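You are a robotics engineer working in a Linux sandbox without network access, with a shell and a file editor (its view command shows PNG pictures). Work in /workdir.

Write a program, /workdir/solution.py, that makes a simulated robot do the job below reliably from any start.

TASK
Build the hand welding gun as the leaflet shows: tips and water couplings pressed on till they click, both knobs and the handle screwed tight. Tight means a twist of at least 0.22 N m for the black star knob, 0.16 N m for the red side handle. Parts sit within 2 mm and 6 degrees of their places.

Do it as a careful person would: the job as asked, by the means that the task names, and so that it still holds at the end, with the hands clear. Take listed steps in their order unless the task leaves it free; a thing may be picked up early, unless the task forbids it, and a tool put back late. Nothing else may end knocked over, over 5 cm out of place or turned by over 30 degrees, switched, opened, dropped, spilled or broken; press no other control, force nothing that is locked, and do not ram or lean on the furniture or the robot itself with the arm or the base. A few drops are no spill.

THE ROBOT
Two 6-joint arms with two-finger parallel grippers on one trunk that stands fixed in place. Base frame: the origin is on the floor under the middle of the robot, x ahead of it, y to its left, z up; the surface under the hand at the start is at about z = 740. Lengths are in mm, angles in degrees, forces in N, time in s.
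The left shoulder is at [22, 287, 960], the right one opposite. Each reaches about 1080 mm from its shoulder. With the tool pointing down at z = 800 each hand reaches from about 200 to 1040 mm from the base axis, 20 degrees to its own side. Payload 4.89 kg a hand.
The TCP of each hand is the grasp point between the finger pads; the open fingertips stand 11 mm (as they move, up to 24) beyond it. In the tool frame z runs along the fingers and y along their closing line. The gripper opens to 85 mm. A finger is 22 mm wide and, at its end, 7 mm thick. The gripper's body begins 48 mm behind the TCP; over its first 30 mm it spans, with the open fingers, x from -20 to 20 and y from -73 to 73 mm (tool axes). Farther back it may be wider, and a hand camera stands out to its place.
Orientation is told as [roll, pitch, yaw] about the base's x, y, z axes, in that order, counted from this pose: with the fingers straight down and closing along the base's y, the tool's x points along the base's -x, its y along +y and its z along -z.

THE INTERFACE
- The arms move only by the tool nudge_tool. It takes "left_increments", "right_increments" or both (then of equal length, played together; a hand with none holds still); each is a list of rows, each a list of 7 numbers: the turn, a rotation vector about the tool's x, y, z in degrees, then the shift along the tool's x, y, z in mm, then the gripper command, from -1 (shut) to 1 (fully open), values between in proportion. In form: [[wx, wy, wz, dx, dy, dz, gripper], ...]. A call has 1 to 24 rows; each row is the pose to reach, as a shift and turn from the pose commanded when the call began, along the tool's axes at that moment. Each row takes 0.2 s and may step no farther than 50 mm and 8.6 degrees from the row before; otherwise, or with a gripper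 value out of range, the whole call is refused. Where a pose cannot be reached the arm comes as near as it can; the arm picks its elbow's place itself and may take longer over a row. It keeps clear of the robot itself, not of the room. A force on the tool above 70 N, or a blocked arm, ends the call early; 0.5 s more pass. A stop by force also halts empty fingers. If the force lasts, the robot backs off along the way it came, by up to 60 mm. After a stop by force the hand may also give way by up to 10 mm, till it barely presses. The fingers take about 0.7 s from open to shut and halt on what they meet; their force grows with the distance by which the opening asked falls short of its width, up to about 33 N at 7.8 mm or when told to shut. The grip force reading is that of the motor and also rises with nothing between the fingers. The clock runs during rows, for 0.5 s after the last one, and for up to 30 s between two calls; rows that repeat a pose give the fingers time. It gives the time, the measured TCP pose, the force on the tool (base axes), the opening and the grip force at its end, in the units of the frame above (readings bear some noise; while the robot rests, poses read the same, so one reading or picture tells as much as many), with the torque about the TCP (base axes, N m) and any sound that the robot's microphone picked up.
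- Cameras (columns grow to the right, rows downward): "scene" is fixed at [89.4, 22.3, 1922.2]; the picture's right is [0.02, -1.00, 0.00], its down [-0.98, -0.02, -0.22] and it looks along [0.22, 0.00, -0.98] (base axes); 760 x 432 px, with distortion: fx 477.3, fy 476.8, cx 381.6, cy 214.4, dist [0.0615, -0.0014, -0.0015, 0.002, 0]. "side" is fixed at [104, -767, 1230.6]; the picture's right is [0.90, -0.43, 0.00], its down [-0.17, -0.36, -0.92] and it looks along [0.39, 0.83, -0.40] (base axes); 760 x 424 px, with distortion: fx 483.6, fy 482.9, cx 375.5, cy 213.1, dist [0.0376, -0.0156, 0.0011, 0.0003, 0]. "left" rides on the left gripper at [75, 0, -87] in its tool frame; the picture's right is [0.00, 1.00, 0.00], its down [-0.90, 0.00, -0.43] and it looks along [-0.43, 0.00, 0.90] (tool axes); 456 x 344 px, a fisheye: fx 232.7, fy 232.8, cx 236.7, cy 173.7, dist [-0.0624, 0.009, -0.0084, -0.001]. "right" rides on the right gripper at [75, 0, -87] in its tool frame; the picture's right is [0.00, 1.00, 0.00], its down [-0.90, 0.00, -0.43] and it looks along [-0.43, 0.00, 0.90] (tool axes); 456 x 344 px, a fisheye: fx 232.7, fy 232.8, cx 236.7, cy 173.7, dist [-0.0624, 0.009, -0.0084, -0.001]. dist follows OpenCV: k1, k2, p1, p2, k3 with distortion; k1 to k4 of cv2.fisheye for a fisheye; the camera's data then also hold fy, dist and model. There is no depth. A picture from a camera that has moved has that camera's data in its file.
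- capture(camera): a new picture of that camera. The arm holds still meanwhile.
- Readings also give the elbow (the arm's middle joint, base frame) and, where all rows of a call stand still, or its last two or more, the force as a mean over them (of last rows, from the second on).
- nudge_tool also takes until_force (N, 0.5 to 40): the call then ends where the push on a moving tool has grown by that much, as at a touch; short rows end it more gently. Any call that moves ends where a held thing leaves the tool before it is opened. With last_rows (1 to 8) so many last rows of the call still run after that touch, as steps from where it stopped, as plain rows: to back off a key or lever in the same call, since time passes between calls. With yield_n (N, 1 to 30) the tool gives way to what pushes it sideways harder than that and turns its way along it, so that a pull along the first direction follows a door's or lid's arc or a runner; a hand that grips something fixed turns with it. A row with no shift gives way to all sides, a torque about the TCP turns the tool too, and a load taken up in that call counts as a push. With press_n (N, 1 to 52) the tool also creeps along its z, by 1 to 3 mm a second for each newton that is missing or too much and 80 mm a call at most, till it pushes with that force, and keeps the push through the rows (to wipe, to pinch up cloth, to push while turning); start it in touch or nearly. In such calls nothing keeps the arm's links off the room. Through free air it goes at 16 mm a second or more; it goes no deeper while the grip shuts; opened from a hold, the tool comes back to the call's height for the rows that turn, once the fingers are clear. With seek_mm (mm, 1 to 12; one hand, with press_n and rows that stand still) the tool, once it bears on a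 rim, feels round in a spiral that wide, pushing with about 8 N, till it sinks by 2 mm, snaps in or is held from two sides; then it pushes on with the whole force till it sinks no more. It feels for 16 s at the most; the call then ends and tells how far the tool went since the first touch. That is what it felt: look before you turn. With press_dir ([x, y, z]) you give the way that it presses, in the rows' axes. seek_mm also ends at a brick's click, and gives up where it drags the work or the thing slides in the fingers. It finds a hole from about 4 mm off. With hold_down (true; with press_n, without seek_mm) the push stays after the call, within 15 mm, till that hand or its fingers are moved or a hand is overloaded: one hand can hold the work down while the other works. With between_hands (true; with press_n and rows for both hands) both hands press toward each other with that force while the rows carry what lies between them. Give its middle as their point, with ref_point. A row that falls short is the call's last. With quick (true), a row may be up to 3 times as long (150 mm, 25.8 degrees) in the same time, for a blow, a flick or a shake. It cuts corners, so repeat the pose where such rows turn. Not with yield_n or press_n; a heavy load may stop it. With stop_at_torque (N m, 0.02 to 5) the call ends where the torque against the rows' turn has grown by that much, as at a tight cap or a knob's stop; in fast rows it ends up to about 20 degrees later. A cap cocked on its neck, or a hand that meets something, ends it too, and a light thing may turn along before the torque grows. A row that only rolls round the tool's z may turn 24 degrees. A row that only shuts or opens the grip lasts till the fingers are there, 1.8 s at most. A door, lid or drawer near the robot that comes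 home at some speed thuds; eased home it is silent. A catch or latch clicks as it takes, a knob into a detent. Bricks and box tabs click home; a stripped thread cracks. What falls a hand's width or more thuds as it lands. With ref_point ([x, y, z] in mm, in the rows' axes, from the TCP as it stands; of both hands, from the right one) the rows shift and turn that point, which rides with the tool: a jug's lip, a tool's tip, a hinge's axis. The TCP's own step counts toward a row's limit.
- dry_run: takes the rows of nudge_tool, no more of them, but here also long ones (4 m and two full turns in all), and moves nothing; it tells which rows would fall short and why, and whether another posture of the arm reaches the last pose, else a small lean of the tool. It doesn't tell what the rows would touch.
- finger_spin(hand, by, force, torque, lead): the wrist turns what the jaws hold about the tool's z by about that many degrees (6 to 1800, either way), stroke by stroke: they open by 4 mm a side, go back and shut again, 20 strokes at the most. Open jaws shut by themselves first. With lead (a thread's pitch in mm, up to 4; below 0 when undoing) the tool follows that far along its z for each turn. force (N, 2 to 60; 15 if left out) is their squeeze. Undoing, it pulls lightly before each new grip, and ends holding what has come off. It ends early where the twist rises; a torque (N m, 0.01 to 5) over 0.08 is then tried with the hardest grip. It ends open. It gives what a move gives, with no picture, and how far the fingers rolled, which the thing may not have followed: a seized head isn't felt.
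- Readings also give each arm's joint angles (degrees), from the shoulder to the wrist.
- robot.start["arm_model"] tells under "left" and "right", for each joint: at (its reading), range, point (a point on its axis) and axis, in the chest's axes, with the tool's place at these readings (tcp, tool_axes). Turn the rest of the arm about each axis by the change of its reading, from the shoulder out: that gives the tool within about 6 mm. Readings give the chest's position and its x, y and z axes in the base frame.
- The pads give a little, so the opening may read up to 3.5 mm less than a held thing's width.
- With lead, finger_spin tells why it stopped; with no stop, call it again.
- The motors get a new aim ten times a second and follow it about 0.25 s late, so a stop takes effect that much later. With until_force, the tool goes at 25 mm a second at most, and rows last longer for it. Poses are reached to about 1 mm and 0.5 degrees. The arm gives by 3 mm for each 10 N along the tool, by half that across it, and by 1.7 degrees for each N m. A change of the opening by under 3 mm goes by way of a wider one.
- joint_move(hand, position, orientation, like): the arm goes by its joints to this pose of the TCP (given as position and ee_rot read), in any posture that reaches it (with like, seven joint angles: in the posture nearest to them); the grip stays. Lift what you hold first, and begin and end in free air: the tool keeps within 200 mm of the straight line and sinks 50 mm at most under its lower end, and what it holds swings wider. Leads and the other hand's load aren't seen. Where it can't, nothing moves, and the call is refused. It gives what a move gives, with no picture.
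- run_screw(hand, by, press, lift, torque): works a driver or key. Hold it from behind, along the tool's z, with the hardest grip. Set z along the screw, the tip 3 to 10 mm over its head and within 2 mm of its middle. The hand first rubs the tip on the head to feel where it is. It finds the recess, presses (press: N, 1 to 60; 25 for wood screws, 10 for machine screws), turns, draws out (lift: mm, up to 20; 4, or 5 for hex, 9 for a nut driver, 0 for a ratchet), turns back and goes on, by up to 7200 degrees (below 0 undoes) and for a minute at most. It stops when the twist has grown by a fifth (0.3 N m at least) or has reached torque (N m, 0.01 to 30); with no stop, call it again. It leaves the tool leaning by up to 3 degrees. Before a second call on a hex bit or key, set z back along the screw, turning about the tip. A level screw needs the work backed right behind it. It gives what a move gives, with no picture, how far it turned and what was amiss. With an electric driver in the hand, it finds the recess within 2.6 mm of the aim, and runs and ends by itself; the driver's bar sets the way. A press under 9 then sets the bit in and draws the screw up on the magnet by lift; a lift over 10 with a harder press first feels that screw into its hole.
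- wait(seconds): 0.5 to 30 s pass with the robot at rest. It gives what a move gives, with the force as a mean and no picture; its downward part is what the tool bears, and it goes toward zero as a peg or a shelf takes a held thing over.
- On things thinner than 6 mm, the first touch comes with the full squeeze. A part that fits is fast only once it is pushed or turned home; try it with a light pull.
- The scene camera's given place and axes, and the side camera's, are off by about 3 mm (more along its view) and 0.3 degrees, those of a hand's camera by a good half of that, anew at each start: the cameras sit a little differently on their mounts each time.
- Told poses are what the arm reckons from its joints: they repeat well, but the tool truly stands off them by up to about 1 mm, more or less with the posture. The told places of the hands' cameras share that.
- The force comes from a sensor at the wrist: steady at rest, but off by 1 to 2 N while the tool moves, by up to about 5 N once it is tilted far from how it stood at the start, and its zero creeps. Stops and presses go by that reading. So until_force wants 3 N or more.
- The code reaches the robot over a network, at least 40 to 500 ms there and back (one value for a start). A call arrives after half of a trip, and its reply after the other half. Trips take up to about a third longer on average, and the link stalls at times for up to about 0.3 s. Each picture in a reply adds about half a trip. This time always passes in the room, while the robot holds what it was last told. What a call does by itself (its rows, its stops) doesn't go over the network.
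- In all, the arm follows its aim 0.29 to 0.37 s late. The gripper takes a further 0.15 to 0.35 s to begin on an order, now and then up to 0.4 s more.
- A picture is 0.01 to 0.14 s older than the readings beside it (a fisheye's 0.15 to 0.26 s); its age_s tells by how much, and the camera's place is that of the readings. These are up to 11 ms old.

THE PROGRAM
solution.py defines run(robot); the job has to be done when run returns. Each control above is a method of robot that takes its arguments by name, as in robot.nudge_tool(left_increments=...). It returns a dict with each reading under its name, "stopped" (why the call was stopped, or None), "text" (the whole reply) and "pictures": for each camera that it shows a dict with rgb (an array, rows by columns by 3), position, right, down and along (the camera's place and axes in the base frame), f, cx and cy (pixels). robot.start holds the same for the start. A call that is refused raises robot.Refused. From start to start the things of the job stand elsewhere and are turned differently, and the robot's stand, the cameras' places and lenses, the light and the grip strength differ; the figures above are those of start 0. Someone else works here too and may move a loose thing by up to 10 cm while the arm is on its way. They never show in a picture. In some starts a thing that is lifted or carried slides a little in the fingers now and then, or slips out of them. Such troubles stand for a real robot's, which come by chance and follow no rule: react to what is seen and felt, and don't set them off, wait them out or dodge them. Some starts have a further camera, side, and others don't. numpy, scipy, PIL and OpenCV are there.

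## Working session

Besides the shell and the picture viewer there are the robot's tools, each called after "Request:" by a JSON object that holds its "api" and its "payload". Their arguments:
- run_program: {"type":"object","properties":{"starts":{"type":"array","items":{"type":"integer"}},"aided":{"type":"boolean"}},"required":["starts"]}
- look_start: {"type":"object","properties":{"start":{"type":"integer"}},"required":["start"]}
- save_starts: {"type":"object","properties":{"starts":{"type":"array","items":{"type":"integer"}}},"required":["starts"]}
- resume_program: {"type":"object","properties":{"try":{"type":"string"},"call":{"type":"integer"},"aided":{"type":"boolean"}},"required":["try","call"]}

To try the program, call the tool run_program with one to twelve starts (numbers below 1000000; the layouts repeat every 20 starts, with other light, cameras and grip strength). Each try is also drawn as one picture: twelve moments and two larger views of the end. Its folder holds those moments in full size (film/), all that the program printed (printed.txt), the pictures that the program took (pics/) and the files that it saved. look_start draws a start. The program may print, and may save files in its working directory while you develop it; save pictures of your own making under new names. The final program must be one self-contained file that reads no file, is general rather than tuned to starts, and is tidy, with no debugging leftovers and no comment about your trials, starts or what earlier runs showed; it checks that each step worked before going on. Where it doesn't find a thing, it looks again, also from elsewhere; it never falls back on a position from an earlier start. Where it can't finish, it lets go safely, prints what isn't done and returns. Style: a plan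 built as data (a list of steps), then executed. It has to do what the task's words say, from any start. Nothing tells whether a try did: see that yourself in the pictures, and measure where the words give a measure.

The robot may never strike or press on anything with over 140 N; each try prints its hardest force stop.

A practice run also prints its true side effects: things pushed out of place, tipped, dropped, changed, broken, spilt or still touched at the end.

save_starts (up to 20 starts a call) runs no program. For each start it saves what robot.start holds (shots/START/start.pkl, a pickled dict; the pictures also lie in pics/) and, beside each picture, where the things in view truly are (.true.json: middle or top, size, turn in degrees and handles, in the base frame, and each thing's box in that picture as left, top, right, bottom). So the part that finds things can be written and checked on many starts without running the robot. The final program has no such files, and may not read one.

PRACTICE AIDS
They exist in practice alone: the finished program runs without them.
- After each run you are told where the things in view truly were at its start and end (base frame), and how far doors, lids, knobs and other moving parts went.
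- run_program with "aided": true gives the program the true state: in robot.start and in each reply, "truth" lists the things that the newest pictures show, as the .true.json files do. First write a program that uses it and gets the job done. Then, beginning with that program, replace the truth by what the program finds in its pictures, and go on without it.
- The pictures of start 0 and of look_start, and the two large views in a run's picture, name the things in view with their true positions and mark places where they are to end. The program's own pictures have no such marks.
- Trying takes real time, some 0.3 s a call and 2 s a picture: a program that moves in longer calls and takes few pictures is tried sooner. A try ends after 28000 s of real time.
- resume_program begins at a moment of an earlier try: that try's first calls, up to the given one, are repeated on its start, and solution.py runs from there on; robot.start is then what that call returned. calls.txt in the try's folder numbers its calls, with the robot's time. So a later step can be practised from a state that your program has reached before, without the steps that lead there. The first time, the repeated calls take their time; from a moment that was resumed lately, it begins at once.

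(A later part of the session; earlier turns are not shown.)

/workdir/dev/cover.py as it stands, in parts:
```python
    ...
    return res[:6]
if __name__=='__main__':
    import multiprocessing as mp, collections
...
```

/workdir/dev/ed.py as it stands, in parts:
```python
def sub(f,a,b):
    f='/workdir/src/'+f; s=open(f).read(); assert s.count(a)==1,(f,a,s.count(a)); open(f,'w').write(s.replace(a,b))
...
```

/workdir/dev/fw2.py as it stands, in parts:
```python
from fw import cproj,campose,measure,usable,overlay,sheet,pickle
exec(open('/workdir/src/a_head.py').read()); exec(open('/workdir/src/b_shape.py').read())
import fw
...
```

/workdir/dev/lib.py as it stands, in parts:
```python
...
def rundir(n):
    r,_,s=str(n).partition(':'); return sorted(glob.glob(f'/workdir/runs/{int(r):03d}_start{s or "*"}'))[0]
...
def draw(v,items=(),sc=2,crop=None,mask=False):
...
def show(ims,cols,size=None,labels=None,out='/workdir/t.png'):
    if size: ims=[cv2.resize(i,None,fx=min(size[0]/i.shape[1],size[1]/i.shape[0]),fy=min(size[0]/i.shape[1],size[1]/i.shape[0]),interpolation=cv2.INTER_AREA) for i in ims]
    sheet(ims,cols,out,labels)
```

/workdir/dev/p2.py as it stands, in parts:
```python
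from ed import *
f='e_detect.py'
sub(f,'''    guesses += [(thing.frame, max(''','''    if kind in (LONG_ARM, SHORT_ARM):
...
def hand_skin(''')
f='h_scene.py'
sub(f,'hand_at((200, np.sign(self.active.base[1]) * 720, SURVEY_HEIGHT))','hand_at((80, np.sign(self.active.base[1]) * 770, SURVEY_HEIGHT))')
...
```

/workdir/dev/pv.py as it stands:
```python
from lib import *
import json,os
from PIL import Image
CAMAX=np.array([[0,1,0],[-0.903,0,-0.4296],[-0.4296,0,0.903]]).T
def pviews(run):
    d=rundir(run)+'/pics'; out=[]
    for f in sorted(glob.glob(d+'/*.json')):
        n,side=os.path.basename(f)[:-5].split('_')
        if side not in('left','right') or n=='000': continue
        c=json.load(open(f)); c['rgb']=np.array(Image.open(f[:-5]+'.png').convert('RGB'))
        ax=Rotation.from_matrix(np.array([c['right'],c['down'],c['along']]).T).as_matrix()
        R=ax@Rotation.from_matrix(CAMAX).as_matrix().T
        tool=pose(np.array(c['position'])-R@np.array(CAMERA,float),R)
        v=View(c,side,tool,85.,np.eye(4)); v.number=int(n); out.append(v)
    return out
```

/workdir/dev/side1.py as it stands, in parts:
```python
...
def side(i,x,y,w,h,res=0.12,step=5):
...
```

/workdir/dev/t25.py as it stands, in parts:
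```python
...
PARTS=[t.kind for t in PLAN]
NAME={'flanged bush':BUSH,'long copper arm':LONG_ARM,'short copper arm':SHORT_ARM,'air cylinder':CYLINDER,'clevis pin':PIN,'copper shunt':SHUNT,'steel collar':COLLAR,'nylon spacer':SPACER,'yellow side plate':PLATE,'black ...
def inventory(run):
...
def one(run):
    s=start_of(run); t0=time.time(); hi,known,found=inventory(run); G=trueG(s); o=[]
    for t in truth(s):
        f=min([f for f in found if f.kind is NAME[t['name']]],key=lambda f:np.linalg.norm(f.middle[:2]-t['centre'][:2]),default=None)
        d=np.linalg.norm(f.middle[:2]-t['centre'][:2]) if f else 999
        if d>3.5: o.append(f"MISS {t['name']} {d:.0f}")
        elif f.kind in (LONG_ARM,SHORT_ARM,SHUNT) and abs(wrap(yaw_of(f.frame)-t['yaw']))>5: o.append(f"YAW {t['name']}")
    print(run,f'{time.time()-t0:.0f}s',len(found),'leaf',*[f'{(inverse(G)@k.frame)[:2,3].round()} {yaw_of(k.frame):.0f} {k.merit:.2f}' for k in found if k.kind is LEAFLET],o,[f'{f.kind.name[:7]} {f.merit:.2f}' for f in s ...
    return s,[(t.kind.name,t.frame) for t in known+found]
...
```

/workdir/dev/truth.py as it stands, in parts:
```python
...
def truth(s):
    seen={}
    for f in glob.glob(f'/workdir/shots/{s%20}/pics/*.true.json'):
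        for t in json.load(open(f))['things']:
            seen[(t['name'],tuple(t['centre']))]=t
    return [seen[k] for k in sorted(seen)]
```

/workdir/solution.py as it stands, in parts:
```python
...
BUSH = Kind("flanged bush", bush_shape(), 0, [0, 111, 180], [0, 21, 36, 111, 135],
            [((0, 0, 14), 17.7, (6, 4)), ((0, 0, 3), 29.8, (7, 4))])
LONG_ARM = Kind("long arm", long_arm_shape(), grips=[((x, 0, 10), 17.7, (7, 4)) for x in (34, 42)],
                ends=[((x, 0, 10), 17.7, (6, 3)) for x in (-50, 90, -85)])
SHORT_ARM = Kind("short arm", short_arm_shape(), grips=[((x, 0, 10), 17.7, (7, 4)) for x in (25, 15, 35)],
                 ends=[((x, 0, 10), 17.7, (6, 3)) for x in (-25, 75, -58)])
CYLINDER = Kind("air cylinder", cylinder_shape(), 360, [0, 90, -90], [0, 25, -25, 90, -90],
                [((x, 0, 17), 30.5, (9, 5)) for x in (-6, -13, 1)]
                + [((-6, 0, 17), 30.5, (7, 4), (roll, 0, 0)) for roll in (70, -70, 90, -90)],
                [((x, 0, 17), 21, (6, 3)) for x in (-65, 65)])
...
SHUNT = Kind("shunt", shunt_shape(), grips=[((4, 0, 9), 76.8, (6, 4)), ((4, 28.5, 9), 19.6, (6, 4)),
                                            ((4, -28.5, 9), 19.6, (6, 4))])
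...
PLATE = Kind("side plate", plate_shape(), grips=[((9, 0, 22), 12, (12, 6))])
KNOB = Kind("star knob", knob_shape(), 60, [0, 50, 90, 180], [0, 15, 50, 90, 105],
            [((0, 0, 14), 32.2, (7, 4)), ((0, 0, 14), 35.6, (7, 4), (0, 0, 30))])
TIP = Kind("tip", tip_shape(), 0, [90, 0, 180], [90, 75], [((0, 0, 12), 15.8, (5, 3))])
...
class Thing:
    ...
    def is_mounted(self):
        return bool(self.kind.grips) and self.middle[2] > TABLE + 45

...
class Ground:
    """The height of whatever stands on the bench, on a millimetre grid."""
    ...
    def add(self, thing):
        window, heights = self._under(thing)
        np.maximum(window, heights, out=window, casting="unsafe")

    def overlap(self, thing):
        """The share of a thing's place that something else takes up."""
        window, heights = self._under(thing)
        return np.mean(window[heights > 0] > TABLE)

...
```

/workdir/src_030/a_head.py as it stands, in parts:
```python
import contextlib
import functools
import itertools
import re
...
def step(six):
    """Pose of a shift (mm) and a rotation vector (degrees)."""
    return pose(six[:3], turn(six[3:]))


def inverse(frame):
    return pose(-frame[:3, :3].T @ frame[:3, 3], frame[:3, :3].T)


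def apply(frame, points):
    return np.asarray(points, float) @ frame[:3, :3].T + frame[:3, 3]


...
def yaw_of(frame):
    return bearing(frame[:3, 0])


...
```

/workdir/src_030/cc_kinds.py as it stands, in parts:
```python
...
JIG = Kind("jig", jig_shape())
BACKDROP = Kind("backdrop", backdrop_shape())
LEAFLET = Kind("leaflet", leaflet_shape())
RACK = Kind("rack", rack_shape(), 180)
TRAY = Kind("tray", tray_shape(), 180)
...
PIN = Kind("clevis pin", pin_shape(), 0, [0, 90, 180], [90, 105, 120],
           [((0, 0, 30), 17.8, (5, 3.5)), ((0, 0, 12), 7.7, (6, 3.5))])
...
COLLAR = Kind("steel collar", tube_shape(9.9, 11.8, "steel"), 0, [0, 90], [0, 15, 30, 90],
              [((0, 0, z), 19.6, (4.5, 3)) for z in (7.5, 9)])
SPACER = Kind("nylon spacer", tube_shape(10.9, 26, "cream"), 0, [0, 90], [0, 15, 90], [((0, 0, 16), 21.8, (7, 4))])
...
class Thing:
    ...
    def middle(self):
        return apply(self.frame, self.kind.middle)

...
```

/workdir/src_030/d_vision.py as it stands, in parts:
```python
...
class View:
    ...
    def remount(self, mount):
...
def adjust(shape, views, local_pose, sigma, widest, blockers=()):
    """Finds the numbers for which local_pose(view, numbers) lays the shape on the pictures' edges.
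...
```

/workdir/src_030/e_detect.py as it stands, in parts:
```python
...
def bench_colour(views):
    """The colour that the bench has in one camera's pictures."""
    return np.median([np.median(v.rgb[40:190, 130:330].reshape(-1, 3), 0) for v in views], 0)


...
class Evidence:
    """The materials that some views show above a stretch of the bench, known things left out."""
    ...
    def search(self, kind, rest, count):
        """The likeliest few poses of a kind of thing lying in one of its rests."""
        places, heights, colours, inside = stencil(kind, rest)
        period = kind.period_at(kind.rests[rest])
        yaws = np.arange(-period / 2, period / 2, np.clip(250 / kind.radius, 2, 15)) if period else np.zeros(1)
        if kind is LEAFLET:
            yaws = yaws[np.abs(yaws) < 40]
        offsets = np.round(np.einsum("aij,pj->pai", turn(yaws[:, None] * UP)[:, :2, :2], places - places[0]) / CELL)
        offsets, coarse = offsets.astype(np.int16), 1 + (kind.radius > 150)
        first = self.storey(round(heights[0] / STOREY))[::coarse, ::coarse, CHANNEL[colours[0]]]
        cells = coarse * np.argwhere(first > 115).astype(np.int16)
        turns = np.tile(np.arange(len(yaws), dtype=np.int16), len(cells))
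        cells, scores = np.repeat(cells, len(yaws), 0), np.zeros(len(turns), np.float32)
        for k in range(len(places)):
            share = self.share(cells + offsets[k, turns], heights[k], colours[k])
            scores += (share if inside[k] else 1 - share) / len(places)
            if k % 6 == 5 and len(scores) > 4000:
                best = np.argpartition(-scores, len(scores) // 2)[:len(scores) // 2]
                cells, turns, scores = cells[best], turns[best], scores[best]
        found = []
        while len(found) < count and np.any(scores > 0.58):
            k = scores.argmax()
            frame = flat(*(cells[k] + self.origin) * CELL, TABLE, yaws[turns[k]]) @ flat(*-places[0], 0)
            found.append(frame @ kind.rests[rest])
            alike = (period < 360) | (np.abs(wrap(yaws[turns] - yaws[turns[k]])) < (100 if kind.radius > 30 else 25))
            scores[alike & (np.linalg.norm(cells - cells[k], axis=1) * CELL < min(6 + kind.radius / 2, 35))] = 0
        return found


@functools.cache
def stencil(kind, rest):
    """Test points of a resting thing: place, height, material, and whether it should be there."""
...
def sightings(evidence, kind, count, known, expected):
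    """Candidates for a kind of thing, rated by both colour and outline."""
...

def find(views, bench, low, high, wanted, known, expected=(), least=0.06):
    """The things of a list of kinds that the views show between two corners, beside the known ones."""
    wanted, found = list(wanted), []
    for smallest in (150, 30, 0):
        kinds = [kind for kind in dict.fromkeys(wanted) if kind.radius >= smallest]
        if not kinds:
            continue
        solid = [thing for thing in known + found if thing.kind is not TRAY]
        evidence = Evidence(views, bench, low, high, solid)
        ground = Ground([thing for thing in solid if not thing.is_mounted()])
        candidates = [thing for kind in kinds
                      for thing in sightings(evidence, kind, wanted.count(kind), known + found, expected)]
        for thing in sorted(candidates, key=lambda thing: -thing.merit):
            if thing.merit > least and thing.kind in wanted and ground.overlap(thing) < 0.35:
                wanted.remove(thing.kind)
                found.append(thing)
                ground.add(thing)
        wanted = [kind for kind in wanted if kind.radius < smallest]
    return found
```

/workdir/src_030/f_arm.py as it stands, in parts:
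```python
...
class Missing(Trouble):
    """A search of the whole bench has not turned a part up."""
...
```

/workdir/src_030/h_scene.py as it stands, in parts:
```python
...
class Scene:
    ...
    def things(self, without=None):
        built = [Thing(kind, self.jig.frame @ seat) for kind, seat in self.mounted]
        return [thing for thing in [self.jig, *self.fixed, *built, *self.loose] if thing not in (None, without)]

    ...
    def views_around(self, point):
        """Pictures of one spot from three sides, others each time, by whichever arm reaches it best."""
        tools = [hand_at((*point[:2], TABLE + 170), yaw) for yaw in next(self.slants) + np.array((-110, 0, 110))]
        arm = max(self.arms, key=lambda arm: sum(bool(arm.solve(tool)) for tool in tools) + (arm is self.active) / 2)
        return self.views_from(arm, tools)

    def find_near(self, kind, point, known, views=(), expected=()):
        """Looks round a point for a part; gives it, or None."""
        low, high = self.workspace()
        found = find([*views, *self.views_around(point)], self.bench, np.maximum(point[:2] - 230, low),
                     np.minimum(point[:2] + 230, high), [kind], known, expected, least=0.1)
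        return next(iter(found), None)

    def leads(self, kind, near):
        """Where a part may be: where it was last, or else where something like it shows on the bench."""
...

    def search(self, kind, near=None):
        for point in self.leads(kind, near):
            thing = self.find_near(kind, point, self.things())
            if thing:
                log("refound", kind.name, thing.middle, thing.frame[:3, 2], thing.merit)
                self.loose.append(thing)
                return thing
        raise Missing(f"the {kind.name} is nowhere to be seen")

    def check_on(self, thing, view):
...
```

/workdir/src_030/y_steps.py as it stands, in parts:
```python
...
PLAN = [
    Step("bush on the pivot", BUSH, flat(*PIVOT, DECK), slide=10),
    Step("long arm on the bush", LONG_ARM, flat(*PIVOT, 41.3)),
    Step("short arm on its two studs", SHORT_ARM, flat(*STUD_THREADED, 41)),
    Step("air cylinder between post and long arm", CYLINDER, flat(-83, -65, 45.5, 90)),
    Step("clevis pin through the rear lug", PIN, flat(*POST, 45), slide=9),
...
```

```bash
cd /workdir/dev; cat surv.py; cat >> pv.py <<'EOF'
PARTS=[t.kind for t in PLAN]
def replay_survey(run,V=None):
    V=V or pviews(run)
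    hi=list(itertools.takewhile(lambda v:v.tool[2,3]>1000,V)); rest=V[len(hi):]
    lo=list(itertools.takewhile(lambda v:abs(v.tool[2,3]-890)<25,rest))[:12]
    bench={s:bench_colour([v for v in hi[:18] if v.side==s]) for s in('left','right')}
    jig=find(hi,bench,(200,-600),(1000,800),[JIG],[])[0]; G=jig.frame
    for s in('right','left'):
        vs=[v for v in lo if v.side==s][:6]
        if len(vs)<4: continue
        n,sup=adjust(JIG.shape,vs,lambda view,n: inverse(view.told@step(n[:6]))@jig.frame@step(n[6:]),(2,2,2,.2,.2,.2,5,5,1,0,0,3),12)
        for v in V:
            if v.side==s: v.remount(step(n[:6]))
        G=jig.frame@step(n[6:])
    known=[Thing(JIG,G),Thing(BACKDROP,G)]; c=apply(G,[(-700,-295,0),(640,425,0)])[:,:2]
    return V,hi,bench,known,c.min(0),c.max(0)
EOF
cat > t71.py <<'EOF'
from pv import *
V,hi,bench,known,low,high=replay_survey('031:138'); print(bench)
found=find(hi,bench,low,high,[LEAFLET,RACK,TRAY]+PARTS,known)
for f in found: print(f.kind.name,f.middle.round(),f.frame[2,2].round(1),round(float(f.merit),3))
ev=Evidence(hi,bench,low,high,known+[f for f in found if f.kind.radius>30 and f.kind is not TRAY])
for k in (COLLAR,SPACER,PIN):
    print(k.name,[(t.middle.round().tolist(),round(float(t.merit),2)) for t in sorted(sightings(ev,k,3,known,()),key=lambda t:-t.merit)[:7]])
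for i,v in enumerate(V[71:100]): print(i+71,v.side[0],v.tool[:3,3].round(),round(yaw_of(v.tool@np.diag([-1,1,-1,1.]))),end=' | ')
show([draw(V[k],sc=.9) for k in (9,14,71,72,73,74,75,76,77,78,79,80)],4,labels=(9,14,71,72,73,74,75,76,77,78,79,80))
EOF
python3 t71.py
```

```text
from lib import *
import re
SURV=['8:20','8:21']+[f'9:{s}' for s in (22,23,24,25,26,27,28,31,35,36,38,39)]+[f'17:{s}' for s in (40,41,44,45,46,47,48,49,50,55)]
def start_of(run): return int(rundir(run).split('start')[1])
def trueG(s):
    m=np.mean([t['centre'] for t in truth(s) if 'tip' in t['name']],0); return flat(m[0]+210.5,m[1]+61,740,-90)
def survey_views(run):
    txt=open(rundir(run)+'/log.txt').read()
    n=len(re.findall(r'^  view',txt.split('\n==')[0],re.M))
    V=[lv(run,k) for k in range(n)]
    for v in V: v.remount(np.eye(4))
    return [v for v in V if v.tool[2,3]>1000],[v for v in V if v.tool[2,3]<=1000]
def calibrated(run):
    hi,lo=survey_views(run); G=trueG(start_of(run))
    for side in ('left','right'):
        vs=[v for v in lo if v.side==side]
        if len(vs)<3: continue
        n,sup=adjust(JIG.shape,vs,lambda v,n: inverse(v.told@step(n[:6]))@G@step(n[6:]),(2,2,2,.2,.2,.2,5,5,1,0,0,3),8)
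        if sup>0.5:
          for v in hi+lo:
            if v.side==side: v.remount(step(n[:6]))
    return hi,lo
def benches(hi): return {side:bench_colour([v for v in hi if v.side==side]) for side in ('left','right')}
{'left': array([148., 149., 135.], dtype=float32), 'right': array([136., 140., 125.], dtype=float32)}
leaflet [756. 371. 872.] 1.0 0.264
side plate [ 448. -247.  758.] 1.0 0.347
tray [285. 160. 746.] 1.0 0.274
long arm [264. 560. 760.] 1.0 0.263
short arm [361. 611. 748.] 1.0 0.252
shunt [582. 698. 747.] 1.0 0.244
rack [479.   4. 754.] 1.0 0.226
air cylinder [525. 509. 760.] 1.0 0.203
nylon spacer [256. -38. 753.] 1.0 0.222
nylon spacer [ 312. -183.  753.] 1.0 0.215
side handle [556. 246. 783.] 1.0 0.204
tip [ 266. -112.  748.] 0.0 0.203
flanged bush [ 488. -115.  750.] 1.0 0.202
nylon spacer [645. -64. 753.] 1.0 0.201
star knob [270.  81. 751.] 1.0 0.197
star knob [340.  22. 751.] 1.0 0.189
tip [285. 182. 756.] 0.0 0.184
steel collar [ 400. -107.  746.] 1.0 0.173
clevis pin [525.  79. 758.] 1.0 0.173
clevis pin [571.  77. 758.] 1.0 0.167
blue coupling [347. -35. 760.] 1.0 0.164
red coupling [ 564. -167.  760.] 1.0 0.16
steel collar [([400.0, -107.0, 746.0], 0.17), ([268.0, -111.0, 746.0], 0.17), ([279.0, 82.0, 750.0], 0.14), ([279.0, 81.0, 750.0], 0.13), ([279.0, 81.0, 750.0], 0.13), ([279.0, 81.0, 750.0], 0.13), ([275.0, 72.0, 750.0], 0.12)]
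nylon spacer [([256.0, -38.0, 753.0], 0.22), ([312.0, -183.0, 753.0], 0.21), ([645.0, -64.0, 753.0], 0.2), ([257.0, -41.0, 751.0], 0.1), ([268.0, -107.0, 753.0], 0.09), ([257.0, -39.0, 751.0], 0.09), ([256.0, -41.0, 751.0], 0.09)]
clevis pin [([525.0, 79.0, 758.0], 0.17), ([571.0, 77.0, 758.0], 0.17), ([400.0, -107.0, 758.0], 0.11), ([268.0, -111.0, 758.0], 0.11), ([643.0, -64.0, 758.0], 0.1), ([286.0, 197.0, 749.0], 0.09), ([297.0, 163.0, 749.0], 0.09)]
71 l [ 401. -107.  819.] -120 | 72 l [ 403. -105.  768.] -120 | 73 l [ 404. -105.  818.] -90 | 74 r [ 402. -106.  911.] -75 | 75 r [ 402. -106.  911.] 35 | 76 r [ 402. -107.  911.] 145 | 77 r [463. -59. 818.] 105 | 78 r [463. -60. 768.] 105 | 79 r [463. -60. 793.] 105 | 80 r [494. 178. 855.] 120 | 81 r [494. 177. 895.] 120 | 82 l [ 301.  750. 1040.] 0 | 83 l [ 441.  750. 1040.] 0 | 84 l [ 581.  750. 1040.] 0 | 85 l [ 721.  751. 1040.] 0 | 86 l [ 720.  501. 1040.] 0 | 87 l [ 580.  500. 1040.] 0 | 88 l [ 440.  500. 1040.] 0 | 89 l [ 329.  510. 1040.] 0 | 90 l [ 300.  251. 1040.] 0 | 91 l [ 441.  251. 1040.] 0 | 92 l [ 581.  251. 1040.] 0 | 93 l [ 721.  251. 1040.] 0 | 94 r [ 301.   -0. 1040.] 0 | 95 r [ 441.   -1. 1041.] 0 | 96 r [ 579.    0. 1041.] 0 | 97 r [ 720.   -0. 1040.] 0 | 98 r [ 719. -250. 1041.] 0 | 99 r [ 580. -251. 1041.] 0 | 
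```

View /workdir/t.png

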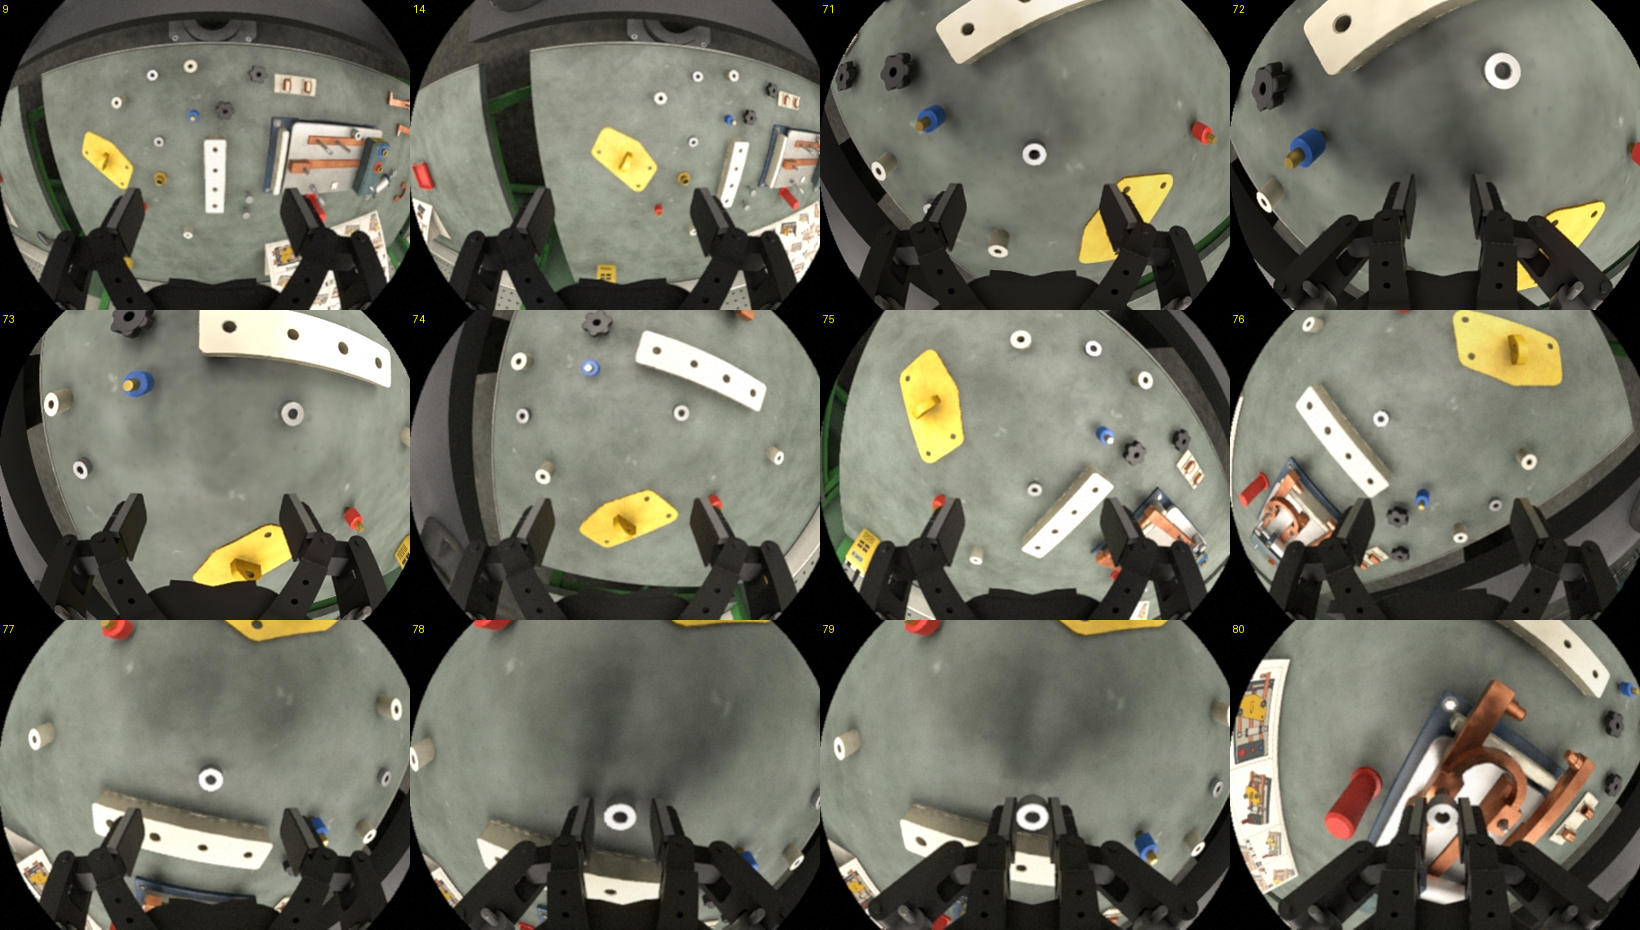

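```bash
cd /workdir; cp solution.py dev/final_031.txt; cp -r src src_031; sed -n 1,25p src/a_head.py; cd dev; python3 - <<'EOF'
from ed import *
sub('e_detect.py',"""def find(views, bench, low, high, wanted, known, expected=(), least=0.06):
""","""def likeliest(candidates, wanted, ground):
    \"\"\"The best set of candidates that can all be there: each in a place of its own, and no more than are wanted.\"\"\"
    def pick(ranked):
        taken, left, chosen = copy.deepcopy(ground), list(wanted), []
        for thing in ranked:
            if thing.kind in left and taken.overlap(thing) < 0.35:
                left.remove(thing.kind)
                chosen.append(thing)
                taken.add(thing)
        return chosen

    candidates = sorted(candidates, key=lambda thing: -thing.merit)
    best = pick(candidates)
    for doubted in best:
        others = [thing for thing in candidates
                  if thing.kind is not doubted.kind or np.linalg.norm(thing.middle - doubted.middle) > thing.kind.radius]
        rival = pick(others)
        if sum(thing.merit ** 2 for thing in rival) > sum(thing.merit ** 2 for thing in best):
            best, candidates = rival, others
    return best


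def find(views, bench, low, high, wanted, known, expected=(), least=0.06):
""")
s=open('/workdir/src/e_detect.py').read()
i=s.index('    wanted, found = list(wanted), []\n')
s=s[:i]+'''    found = []
    for largest, smallest in ((np.inf, 150), (150, 30), (30, 0)):
        kinds = [kind for kind in wanted if smallest <= kind.radius < largest]
        if kinds:
            solid = [thing for thing in known + found if thing.kind is not TRAY]
            evidence = Evidence(views, bench, low, high, solid)
            candidates = [thing for kind in dict.fromkeys(kinds)
                          for thing in sightings(evidence, kind, kinds.count(kind), known + found, expected)
                          if thing.merit > least]
            found += likeliest(candidates, kinds, Ground([thing for thing in solid if not thing.is_mounted()]))
    return found
'''
open('/workdir/src/e_detect.py','w').write(s)
sub('a_head.py','import contextlib\n','import contextlib\nimport copy\n')
EOF
cat > t72.py <<'EOF'
from pv import *
import lib
NAME={'flanged bush':BUSH,'long copper arm':LONG_ARM,'short copper arm':SHORT_ARM,'air cylinder':CYLINDER,'clevis pin':PIN,'copper shunt':SHUNT,'steel collar':COLLAR,'nylon spacer':SPACER,'yellow side plate':PLATE,'black star knob':KNOB,'copper gun tip':TIP}
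L0=lib.likeliest; C=[]
def spy(c,w,g):
    C.extend(c); t=time.time(); r=L0(c,w,g); spy.t+=time.time()-t; return r
lib.likeliest=spy
def one(run):
  try:
    s=int(rundir(run).split('start')[1]); t0=time.time()
    V=pviews(run,40); V,hi,bench,known,low,high=replay_survey(run,V); C.clear(); spy.t=0
    found=find(hi,bench,low,high,[LEAFLET,RACK,TRAY]+PARTS,known); o=[]
    for t in truth(s):
        f=min([f for f in found if f.kind is NAME[t['name']]],key=lambda f:np.linalg.norm(f.middle[:2]-t['centre'][:2]),default=None)
        d=np.linalg.norm(f.middle[:2]-t['centre'][:2]) if f else 999
        if d>4.5: o.append(f"MISS {t['name']} {d:.0f}")
    riv=[]
    for f in found:
        r=max([c for c in C if c.kind is not f.kind and (c.kind.radius<30)==(f.kind.radius<30) and f.kind is not TRAY and np.linalg.norm(c.middle[:2]-f.middle[:2])<12],key=lambda c:c.merit,default=None)
        if r: riv.append((round(float(r.merit/f.merit),2),f.kind.name.split()[-1]+'>'+r.kind.name.split()[-1]))
    print(run,f'{spy.t:.1f}s',len(found),o,[f'{f.kind.name.split()[-1]} {f.merit:.2f}' for f in sorted(found,key=lambda f:f.merit)[:2]],[(f.kind.name,round(f.frame[2,2],1)) for f in found if f.frame[2,2]<.9 and f.kind is not TIP],sorted(riv)[-2:],flush=True)
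  except Exception as e: print(run,'EXC',repr(e),flush=True)
if __name__=='__main__':
    import multiprocessing as mp
    runs=sys.argv[1:]
    with mp.Pool(2) as p: p.map(one,runs,1)
EOF
sed -i 's/^def pviews(run):/def pviews(run,most=9999):/; s/        if side not in(.left.,.right.) or n==.000.: continue/&\n        if len(out)>=most: break/' pv.py
ls ../runs | sed -n '/^02[2-9]/p' | tr '\n' ' '; ls ../runs/029_start124/pics | wc -l; time python3 t72.py 031:138 031:139
```

```text
import contextlib
import functools
import itertools
import re
from collections import namedtuple

import cv2
import numpy as np
from scipy import ndimage
from scipy.spatial.transform import Rotation

TABLE = 740.0                       # height of the bench top
UP = np.array([0.0, 0.0, 1.0])


# ------------------------------------------------------------------ poses

def turn(vector):
    """Rotation matrix of a rotation vector in degrees."""
    return Rotation.from_rotvec(np.asarray(vector, float), degrees=True).as_matrix()


def turn_of(matrix):
    return Rotation.from_matrix(matrix[:3, :3]).as_rotvec(degrees=True)

022_start80 022_start81 022_start82 022_start84 022_start85 022_start86 022_start87 022_start88 022_start89 022_start90 022_start95 022_start96 023_start80 024_start100 024_start101 024_start102 024_start103 024_start104 024_start105 024_start106 024_start107 024_start108 024_start109 024_start110 024_start111 025_start112 025_start113 025_start114 025_start115 025_start116 025_start117 025_start118 025_start119 025_start120 025_start121 025_start122 025_start123 026_start120 027_start120 028_start115 029_start124 029_start125 029_start126 029_start127 029_start128 029_start129 029_start130 029_start131 029_start132 029_start133 029_start134 029_start135 324
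031:138 EXC AttributeError("'function' object has no attribute 't'")
031:139 EXC AttributeError("'function' object has no attribute 't'")
real	0m7.728s
user	0m13.466s
sys	0m0.909s
```

```bash
cd /workdir/dev; sed -i 's/^lib.likeliest=spy/lib.likeliest=spy; spy.t=0/' t72.py; time python3 t72.py 031:138 031:139; (python3 t72.py $(for s in 136 137 140 141 142 143 144 145 146 147; do echo 031:$s; done) $(for s in $(seq 124 135); do echo 029:$s; done) $(for s in $(seq 100 111); do echo 024:$s; done) $(for s in $(seq 112 123); do echo 025:$s; done) $(for s in 80 81 82 84 85 86 87 88 89 90 95 96; do echo 022:$s; done) > t72.out 2>&1 &)
```

```text
031:138 0.3s 23 [] ['tip 0.13', 'coupling 0.16'] [] [(0.69, 'knob>collar'), (1.18, 'collar>tip')]
031:139 0.4s 23 [] ['collar 0.15', 'coupling 0.15'] [] [(0.53, 'collar>pin'), (0.71, 'collar>spacer')]
real	0m27.058s
user	0m48.011s
sys	0m1.698s
```

```bash
cd /workdir/dev; python3 - <<'EOF'
from ed import *
sub('h_scene.py',"""    def search(self, kind, near=None):
        for point in self.leads(kind, near):
            thing = self.find_near(kind, point, self.things())
            if thing:
                log("refound", kind.name, thing.middle, thing.frame[:3, 2], thing.merit)
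                self.loose.append(thing)
                return thing
        raise Missing(f"the {kind.name} is nowhere to be seen")
""","""    def unmask(self, kind):
        \"\"\"Looks closely at the loose parts of other kinds; gives one that turns out to be of this kind, or None.\"\"\"
        others = [thing for thing in self.loose if thing.kind is not kind]
        for other in sorted(others, key=lambda other: abs(other.kind.radius - kind.radius)):
            views, reach = self.views_around(other.middle), other.kind.radius + 30
            found = find(views, self.bench, other.middle[:2] - reach, other.middle[:2] + reach, [kind, other.kind],
                         self.things(other), least=0.1)
            log("doubted", other.kind.name, other.middle, [(thing.kind.name, thing.merit) for thing in found])
            if [thing.kind for thing in found] == [kind]:
                self.loose.remove(other)
                return found[0]
        return None

    def search(self, kind, near=None):
        \"\"\"Finds a part that is not where it was thought to be, or has not been seen yet.\"\"\"
        finds = (self.find_near(kind, point, self.things()) for point in self.leads(kind, near))
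        thing = next(filter(None, finds), None) or self.unmask(kind)
        if thing is None:
            raise Missing(f"the {kind.name} is nowhere to be seen")
        log("refound", kind.name, thing.middle, thing.frame[:3, 2], thing.merit)
        self.loose.append(thing)
        return thing
""")
EOF
sleep 560; cat t72.out
```

```text
031:137 0.3s 23 [] ['coupling 0.15', 'bush 0.17'] [] [(0.54, 'collar>pin'), (0.56, 'collar>pin')]
031:136 0.6s 23 [] ['coupling 0.14', 'collar 0.17'] [] [(0.55, 'collar>pin'), (0.56, 'collar>pin')]
031:141 0.3s 23 [] ['coupling 0.16', 'knob 0.17'] [] [(0.62, 'collar>pin'), (0.9, 'collar>tip')]
031:140 0.3s 23 [] ['coupling 0.22', 'tip 0.23'] [] [(0.54, 'collar>pin'), (0.71, 'collar>tip')]
031:142 0.3s 23 [] ['coupling 0.15', 'cylinder 0.17'] [] [(0.5, 'collar>pin'), (0.51, 'collar>pin')]
031:143 0.5s 23 [] ['coupling 0.17', 'coupling 0.22'] [] [(0.55, 'knob>collar'), (0.64, 'collar>tip')]
031:144 0.4s 23 [] ['bush 0.14', 'coupling 0.14'] [] [(0.58, 'collar>pin'), (0.59, 'collar>pin')]
031:145 0.6s 23 [] ['coupling 0.14', 'handle 0.18'] [] [(0.55, 'collar>pin'), (0.76, 'collar>tip')]
031:146 0.4s 23 [] ['coupling 0.15', 'cylinder 0.18'] [] [(0.53, 'collar>pin'), (0.69, 'collar>pin')]
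031:147 0.6s 22 ['MISS short copper arm 999'] ['coupling 0.20', 'coupling 0.21'] [('blue coupling', np.float64(0.0))] [(0.54, 'collar>pin'), (0.58, 'collar>pin')]
029:124 0.3s 23 [] ['coupling 0.11', 'bush 0.13'] [] [(0.58, 'collar>pin'), (0.6, 'arm>arm')]
029:125 0.5s 23 [] ['coupling 0.17', 'pin 0.21'] [] [(0.54, 'collar>pin'), (0.77, 'collar>tip')]
029:126 0.3s 23 [] ['coupling 0.15', 'coupling 0.21'] [] [(0.65, 'collar>tip'), (0.7, 'collar>tip')]
029:127 0.5s 23 [] ['coupling 0.15', 'knob 0.19'] [('blue coupling', np.float64(0.0))] [(0.58, 'collar>pin'), (0.6, 'collar>pin')]
029:128 0.3s 22 ['MISS short copper arm 999'] ['coupling 0.10', 'coupling 0.11'] [] [(0.71, 'coupling>tip'), (1.13, 'collar>tip')]
029:129 0.3s 23 [] ['coupling 0.13', 'bush 0.14'] [] [(0.66, 'collar>pin'), (0.66, 'collar>pin')]
029:130 0.3s 23 [] ['coupling 0.12', 'collar 0.17'] [] [(0.61, 'collar>pin'), (1.24, 'collar>tip')]
029:131 0.3s 23 [] ['coupling 0.14', 'collar 0.15'] [] [(0.64, 'collar>pin'), (0.73, 'collar>pin')]
029:132 0.4s 23 [] ['coupling 0.11', 'cylinder 0.19'] [] [(0.55, 'collar>pin'), (0.64, 'collar>pin')]
029:133 0.3s 23 [] ['coupling 0.13', 'knob 0.18'] [] [(0.55, 'collar>pin'), (0.6, 'collar>pin')]
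029:134 0.3s 23 [] ['coupling 0.14', 'bush 0.15'] [] [(0.59, 'bush>tip'), (0.61, 'collar>spacer')]
029:135 0.6s 23 [] ['coupling 0.14', 'bush 0.19'] [('red coupling', np.float64(0.0))] [(0.71, 'collar>tip'), (0.81, 'collar>tip')]
024:100 0.4s 23 [] ['coupling 0.17', 'coupling 0.18'] [] [(0.5, 'collar>pin'), (0.63, 'collar>pin')]
024:101 0.3s 23 [] ['coupling 0.13', 'knob 0.20'] [] [(0.57, 'collar>pin'), (0.59, 'collar>pin')]
024:102 0.3s 23 [] ['coupling 0.14', 'handle 0.20'] [] [(0.54, 'collar>pin'), (0.58, 'collar>pin')]
024:103 0.4s 23 [] ['collar 0.18', 'shunt 0.19'] [] [(0.84, 'collar>tip'), (1.08, 'collar>tip')]
024:104 0.3s 23 [] ['coupling 0.15', 'bush 0.16'] [] [(0.54, 'arm>arm'), (0.56, 'collar>pin')]
024:105 0.3s 23 [] ['coupling 0.14', 'pin 0.19'] [] [(0.65, 'collar>tip'), (0.76, 'collar>tip')]
024:106 0.3s 23 [] ['coupling 0.17', 'coupling 0.22'] [] [(0.5, 'collar>pin'), (0.53, 'collar>pin')]
024:107 0.3s 23 [] ['knob 0.19', 'coupling 0.19'] [('blue coupling', np.float64(0.0))] [(0.57, 'collar>pin'), (0.7, 'collar>tip')]
024:108 0.3s 23 [] ['coupling 0.16', 'collar 0.16'] [] [(0.65, 'knob>collar'), (1.32, 'collar>tip')]
024:109 0.3s 23 [] ['coupling 0.10', 'collar 0.15'] [] [(0.61, 'collar>pin'), (0.67, 'collar>pin')]
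024:110 0.4s 23 [] ['coupling 0.13', 'coupling 0.20'] [] [(0.51, 'spacer>tip'), (0.57, 'collar>pin')]
024:111 0.4s 23 [] ['coupling 0.15', 'coupling 0.18'] [] [(0.55, 'collar>pin'), (0.56, 'coupling>tip')]
025:112 0.3s 23 [] ['coupling 0.16', 'knob 0.19'] [] [(0.59, 'spacer>pin'), (1.03, 'collar>tip')]
025:113 0.4s 23 [] ['coupling 0.16', 'collar 0.20'] [] [(0.54, 'collar>pin'), (0.62, 'collar>pin')]
025:114 0.3s 23 [] ['pin 0.15', 'coupling 0.18'] [] [(0.76, 'collar>tip'), (0.84, 'collar>tip')]
025:115 0.4s 23 [] ['coupling 0.16', 'handle 0.19'] [('red coupling', np.float64(0.0))] [(0.56, 'spacer>tip'), (0.59, 'collar>pin')]
025:116 0.3s 23 [] ['coupling 0.15', 'arm 0.18'] [] [(0.57, 'collar>pin'), (0.58, 'collar>pin')]
025:117 0.5s 22 [] ['bush 0.17', 'collar 0.17'] [] [(0.62, 'collar>pin'), (0.63, 'collar>pin')]
025:118 0.4s 23 [] ['coupling 0.16', 'coupling 0.17'] [] [(0.55, 'knob>collar'), (0.58, 'collar>pin')]
025:119 0.4s 23 [] ['tip 0.12', 'coupling 0.19'] [] [(0.53, 'collar>pin'), (0.7, 'collar>tip')]
025:120 0.4s 23 [] ['coupling 0.17', 'coupling 0.18'] [] [(0.51, 'knob>collar'), (0.79, 'collar>tip')]
025:121 0.3s 23 [] ['coupling 0.14', 'knob 0.14'] [] [(0.59, 'spacer>tip'), (0.62, 'knob>collar')]
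025:122 0.6s 23 [] ['coupling 0.20', 'tip 0.23'] [] [(0.54, 'collar>pin'), (0.59, 'collar>pin')]
025:123 0.4s 23 [] ['coupling 0.15', 'spacer 0.18'] [] [(0.99, 'collar>tip'), (1.09, 'collar>tip')]
022:80 0.4s 23 [] ['tip 0.14', 'coupling 0.16'] [] [(0.57, 'spacer>tip'), (0.58, 'collar>pin')]
022:81 0.4s 23 [] ['coupling 0.11', 'knob 0.13'] [] [(0.64, 'collar>pin'), (1.22, 'collar>tip')]
022:82 0.4s 23 [] ['coupling 0.11', 'collar 0.13'] [] [(0.56, 'collar>pin'), (0.88, 'collar>tip')]
022:84 0.3s 23 [] ['coupling 0.16', 'bush 0.16'] [] [(0.53, 'collar>pin'), (0.54, 'collar>pin')]
022:85 0.5s 23 [] ['coupling 0.18', 'bush 0.21'] [] [(0.54, 'collar>pin'), (0.56, 'collar>pin')]
022:86 0.3s 23 [] ['coupling 0.15', 'cylinder 0.20'] [] [(0.57, 'arm>arm'), (0.61, 'collar>pin')]
```

```bash
cd /workdir/dev; sleep 45; tail -6 t72.out; grep -n "found short\|found long\|refound" ../runs/029_start128/log.txt; grep -c "^found" ../runs/025_start117/log.txt;  grep "^found\|refound" ../runs/025_start117/log.txt | cut -c1-60 | tr '\n' '|'; grep -n "copper" ../src/*.py | cut -c1-170
cat > t73.py <<'EOF'
from pv import *
ims=[]
for run in ('031:147','029:128'):
    V,hi,bench,known,low,high=replay_survey(run,pviews(run,40))
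    s=int(run[4:]); t=[t for t in truth(s) if 'short' in t['name']][0]; print(t['centre'],t['yaw'],bench)
    found=find(hi,bench,low,high,[LEAFLET],known)
    ev=Evidence(hi,bench,low,high,known+found)
    for k in (SHORT_ARM,LONG_ARM):
        print(k.name,[(c.middle.round().tolist()[:2],round(yaw_of(c.frame)),round(float(c.merit),2)) for c in sorted(sightings(ev,k,1,known,()),key=lambda t:-t.merit)[:6]])
    ims+=[draw(hi[k],sc=.9) for k in (0,1,4,5)]
show(ims,4)
EOF
python3 t73.py
```

```text
022:87 0.4s 23 [] ['coupling 0.18', 'knob 0.20'] [('blue coupling', np.float64(0.0))] [(0.52, 'collar>pin'), (0.58, 'collar>pin')]
022:88 0.3s 23 [] ['coupling 0.12', 'coupling 0.14'] [] [(0.56, 'collar>pin'), (0.62, 'collar>pin')]
022:89 0.4s 23 ['MISS short copper arm 10'] ['arm 0.12', 'coupling 0.14'] [] [(0.56, 'collar>pin'), (0.6, 'collar>pin')]
022:90 0.4s 23 [] ['coupling 0.14', 'coupling 0.19'] [] [(0.56, 'collar>pin'), (0.65, 'spacer>tip')]
022:95 0.3s 23 [] ['coupling 0.15', 'handle 0.19'] [('red coupling', np.float64(0.0))] [(0.55, 'spacer>tip'), (0.57, 'collar>pin')]
022:96 0.3s 23 [] ['knob 0.14', 'collar 0.14'] [] [(0.68, 'collar>pin'), (1.15, 'collar>tip')]
80:found long arm [333.81 513.41 760.  ] -91.93 1.0 0.21
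222:refound short arm [419.83 574.88 747.9 ] [0. 0. 1.] 0.24
367:refound shunt [662.28 530.13 747.  ] [0. 0. 1.] 0.28
23
found leaflet [779.19 306.28 872.5 ] 15.81 1.0 0.32|found tray [334.88 210.76 745.75] 0.08 1.0 0.3|found rack [530.45  55.8  753.5 ] -0.06 1.0 0.24|found side plate [ 517.72 -158.87  758.25] -122.3 1.0 0.38|found long arm [342.88 606.48 760.  ] -85.24 1.0 0.26|found air cylinder [486.48 628.35 759.65] -88.72 1.0 0.25|found short arm [423.87 635.27 747.9 ] -87.84 1.0 0.25|found shunt [612.69 609.4  747.  ] 135.13 1.0 0.25|found side handle [325.52 420.14 782.65] 0.0 1.0 0.26|found tip [335.11 188.51 756.  ] 179.99 0.0 0.25|found tip [334.73 232.46 756.  ] 0.18 0.0 0.25|found star knob [ 394.07 -133.63  751.  ] 9.99 1.0 0.25|found nylon spacer [ 365.21 -190.14  753.  ] 0.0 1.0 0.24|found nylon spacer [301.7  295.35 753.  ] 0.0 1.0 0.24|found nylon spacer [324.14  -1.1  753.  ] 0.0 1.0 0.23|found steel collar [338.47 125.11 745.9 ] 0.0 1.0 0.22|found star knob [550.31 -37.25 751.  ] -1.14 1.0 0.22|found clevis pin [674.19  31.01 758.  ] 0.0 1.0 0.2|found clevis pin [355.64 -64.18 758.  ] 0.0 1.0 0.2|found red coupling [509.46 123.74 760.5 ] 0.0 1.0 0.18|found flanged bush [425.07 115.73 750.5 ] 0.0 1.0 0.17|found steel collar [ 342.96 -246.8   745.9 ] 0.0 1.0 0.17|found blue coupling [558.01  16.94 760.5 ] 0.0 1.0 0.08|refound flanged bush [426.28 141.78 750.5 ] [0. 0. 1.] 0.3|refound nylon spacer [398.21   7.47 753.  ] [0. 0. 1.] 0.27|refound star knob [ 308.92 -166.51  756.19] [ 0.05 -1.    0.|refound side handle [291.9  404.82 782.65] [0. 0. 1.] 0.24|../src/c_models.py:34:    s.colour = "copper"
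../src/c_models.py:79:        s.colour = "copper"
../src/c_models.py:98:    s = Shape("copper")
../src/c_models.py:116:    s = Shape("copper")
../src/c_models.py:151:    s = Shape("copper")
../src/c_models.py:196:    s = Shape("copper")
../src/e_detect.py:11:    "copper": [(0.6, 0.33, 0.22), (1.7, 1.08, 0.83), (3.6, 2.7, 2.2)],
../src/e_detect.py:197:    """The ways in which a tray may hold tips, scored by whether copper shows there."""
../src/e_detect.py:202:        copper, cream = (evidence.share(cells, TIP_IN_TRAY + 4, colour).mean() for colour in ("copper", "cream"))
../src/e_detect.py:203:        yield Guess(groove @ step((-TIP.middle[2], 0, 0, 0, 90, 0)), 0.2, 0.3 + 0.5 * copper / max(copper, cream, 0.01))
[418.0, 564.0, 748.0] -91.0 {'left': array([118., 115.,  96.], dtype=float32), 'right': array([124., 126., 110.], dtype=float32)}
short arm [([348.0, 490.0], -91, 0.16), ([348.0, 505.0], -91, 0.12), ([348.0, 471.0], -91, 0.12), ([348.0, 498.0], -91, 0.12), ([328.0, 418.0], 89, 0.11), ([329.0, 431.0], 89, 0.11)]
long arm [([333.0, 464.0], -91, 0.27), ([333.0, 464.0], -91, 0.25), ([333.0, 469.0], -91, 0.18), ([333.0, 480.0], -91, 0.15), ([333.0, 480.0], -91, 0.15), ([333.0, 495.0], -91, 0.13)]
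[420.0, 574.0, 748.0] -76.0 {'left': array([116., 115.,  97.], dtype=float32), 'right': array([138., 142., 117.], dtype=float32)}
short arm [([350.0, 538.0], -92, 0.12), ([348.0, 501.0], -92, 0.11), ([329.0, 465.0], 88, 0.1), ([350.0, 547.0], -92, 0.1), ([329.0, 479.0], 88, 0.1), ([329.0, 471.0], 88, 0.1)]
long arm [([334.0, 513.0], -92, 0.21), ([334.0, 512.0], -92, 0.19), ([334.0, 518.0], -92, 0.15), ([334.0, 529.0], -92, 0.13), ([335.0, 536.0], -92, 0.13), ([334.0, 528.0], -92, 0.13)]
```

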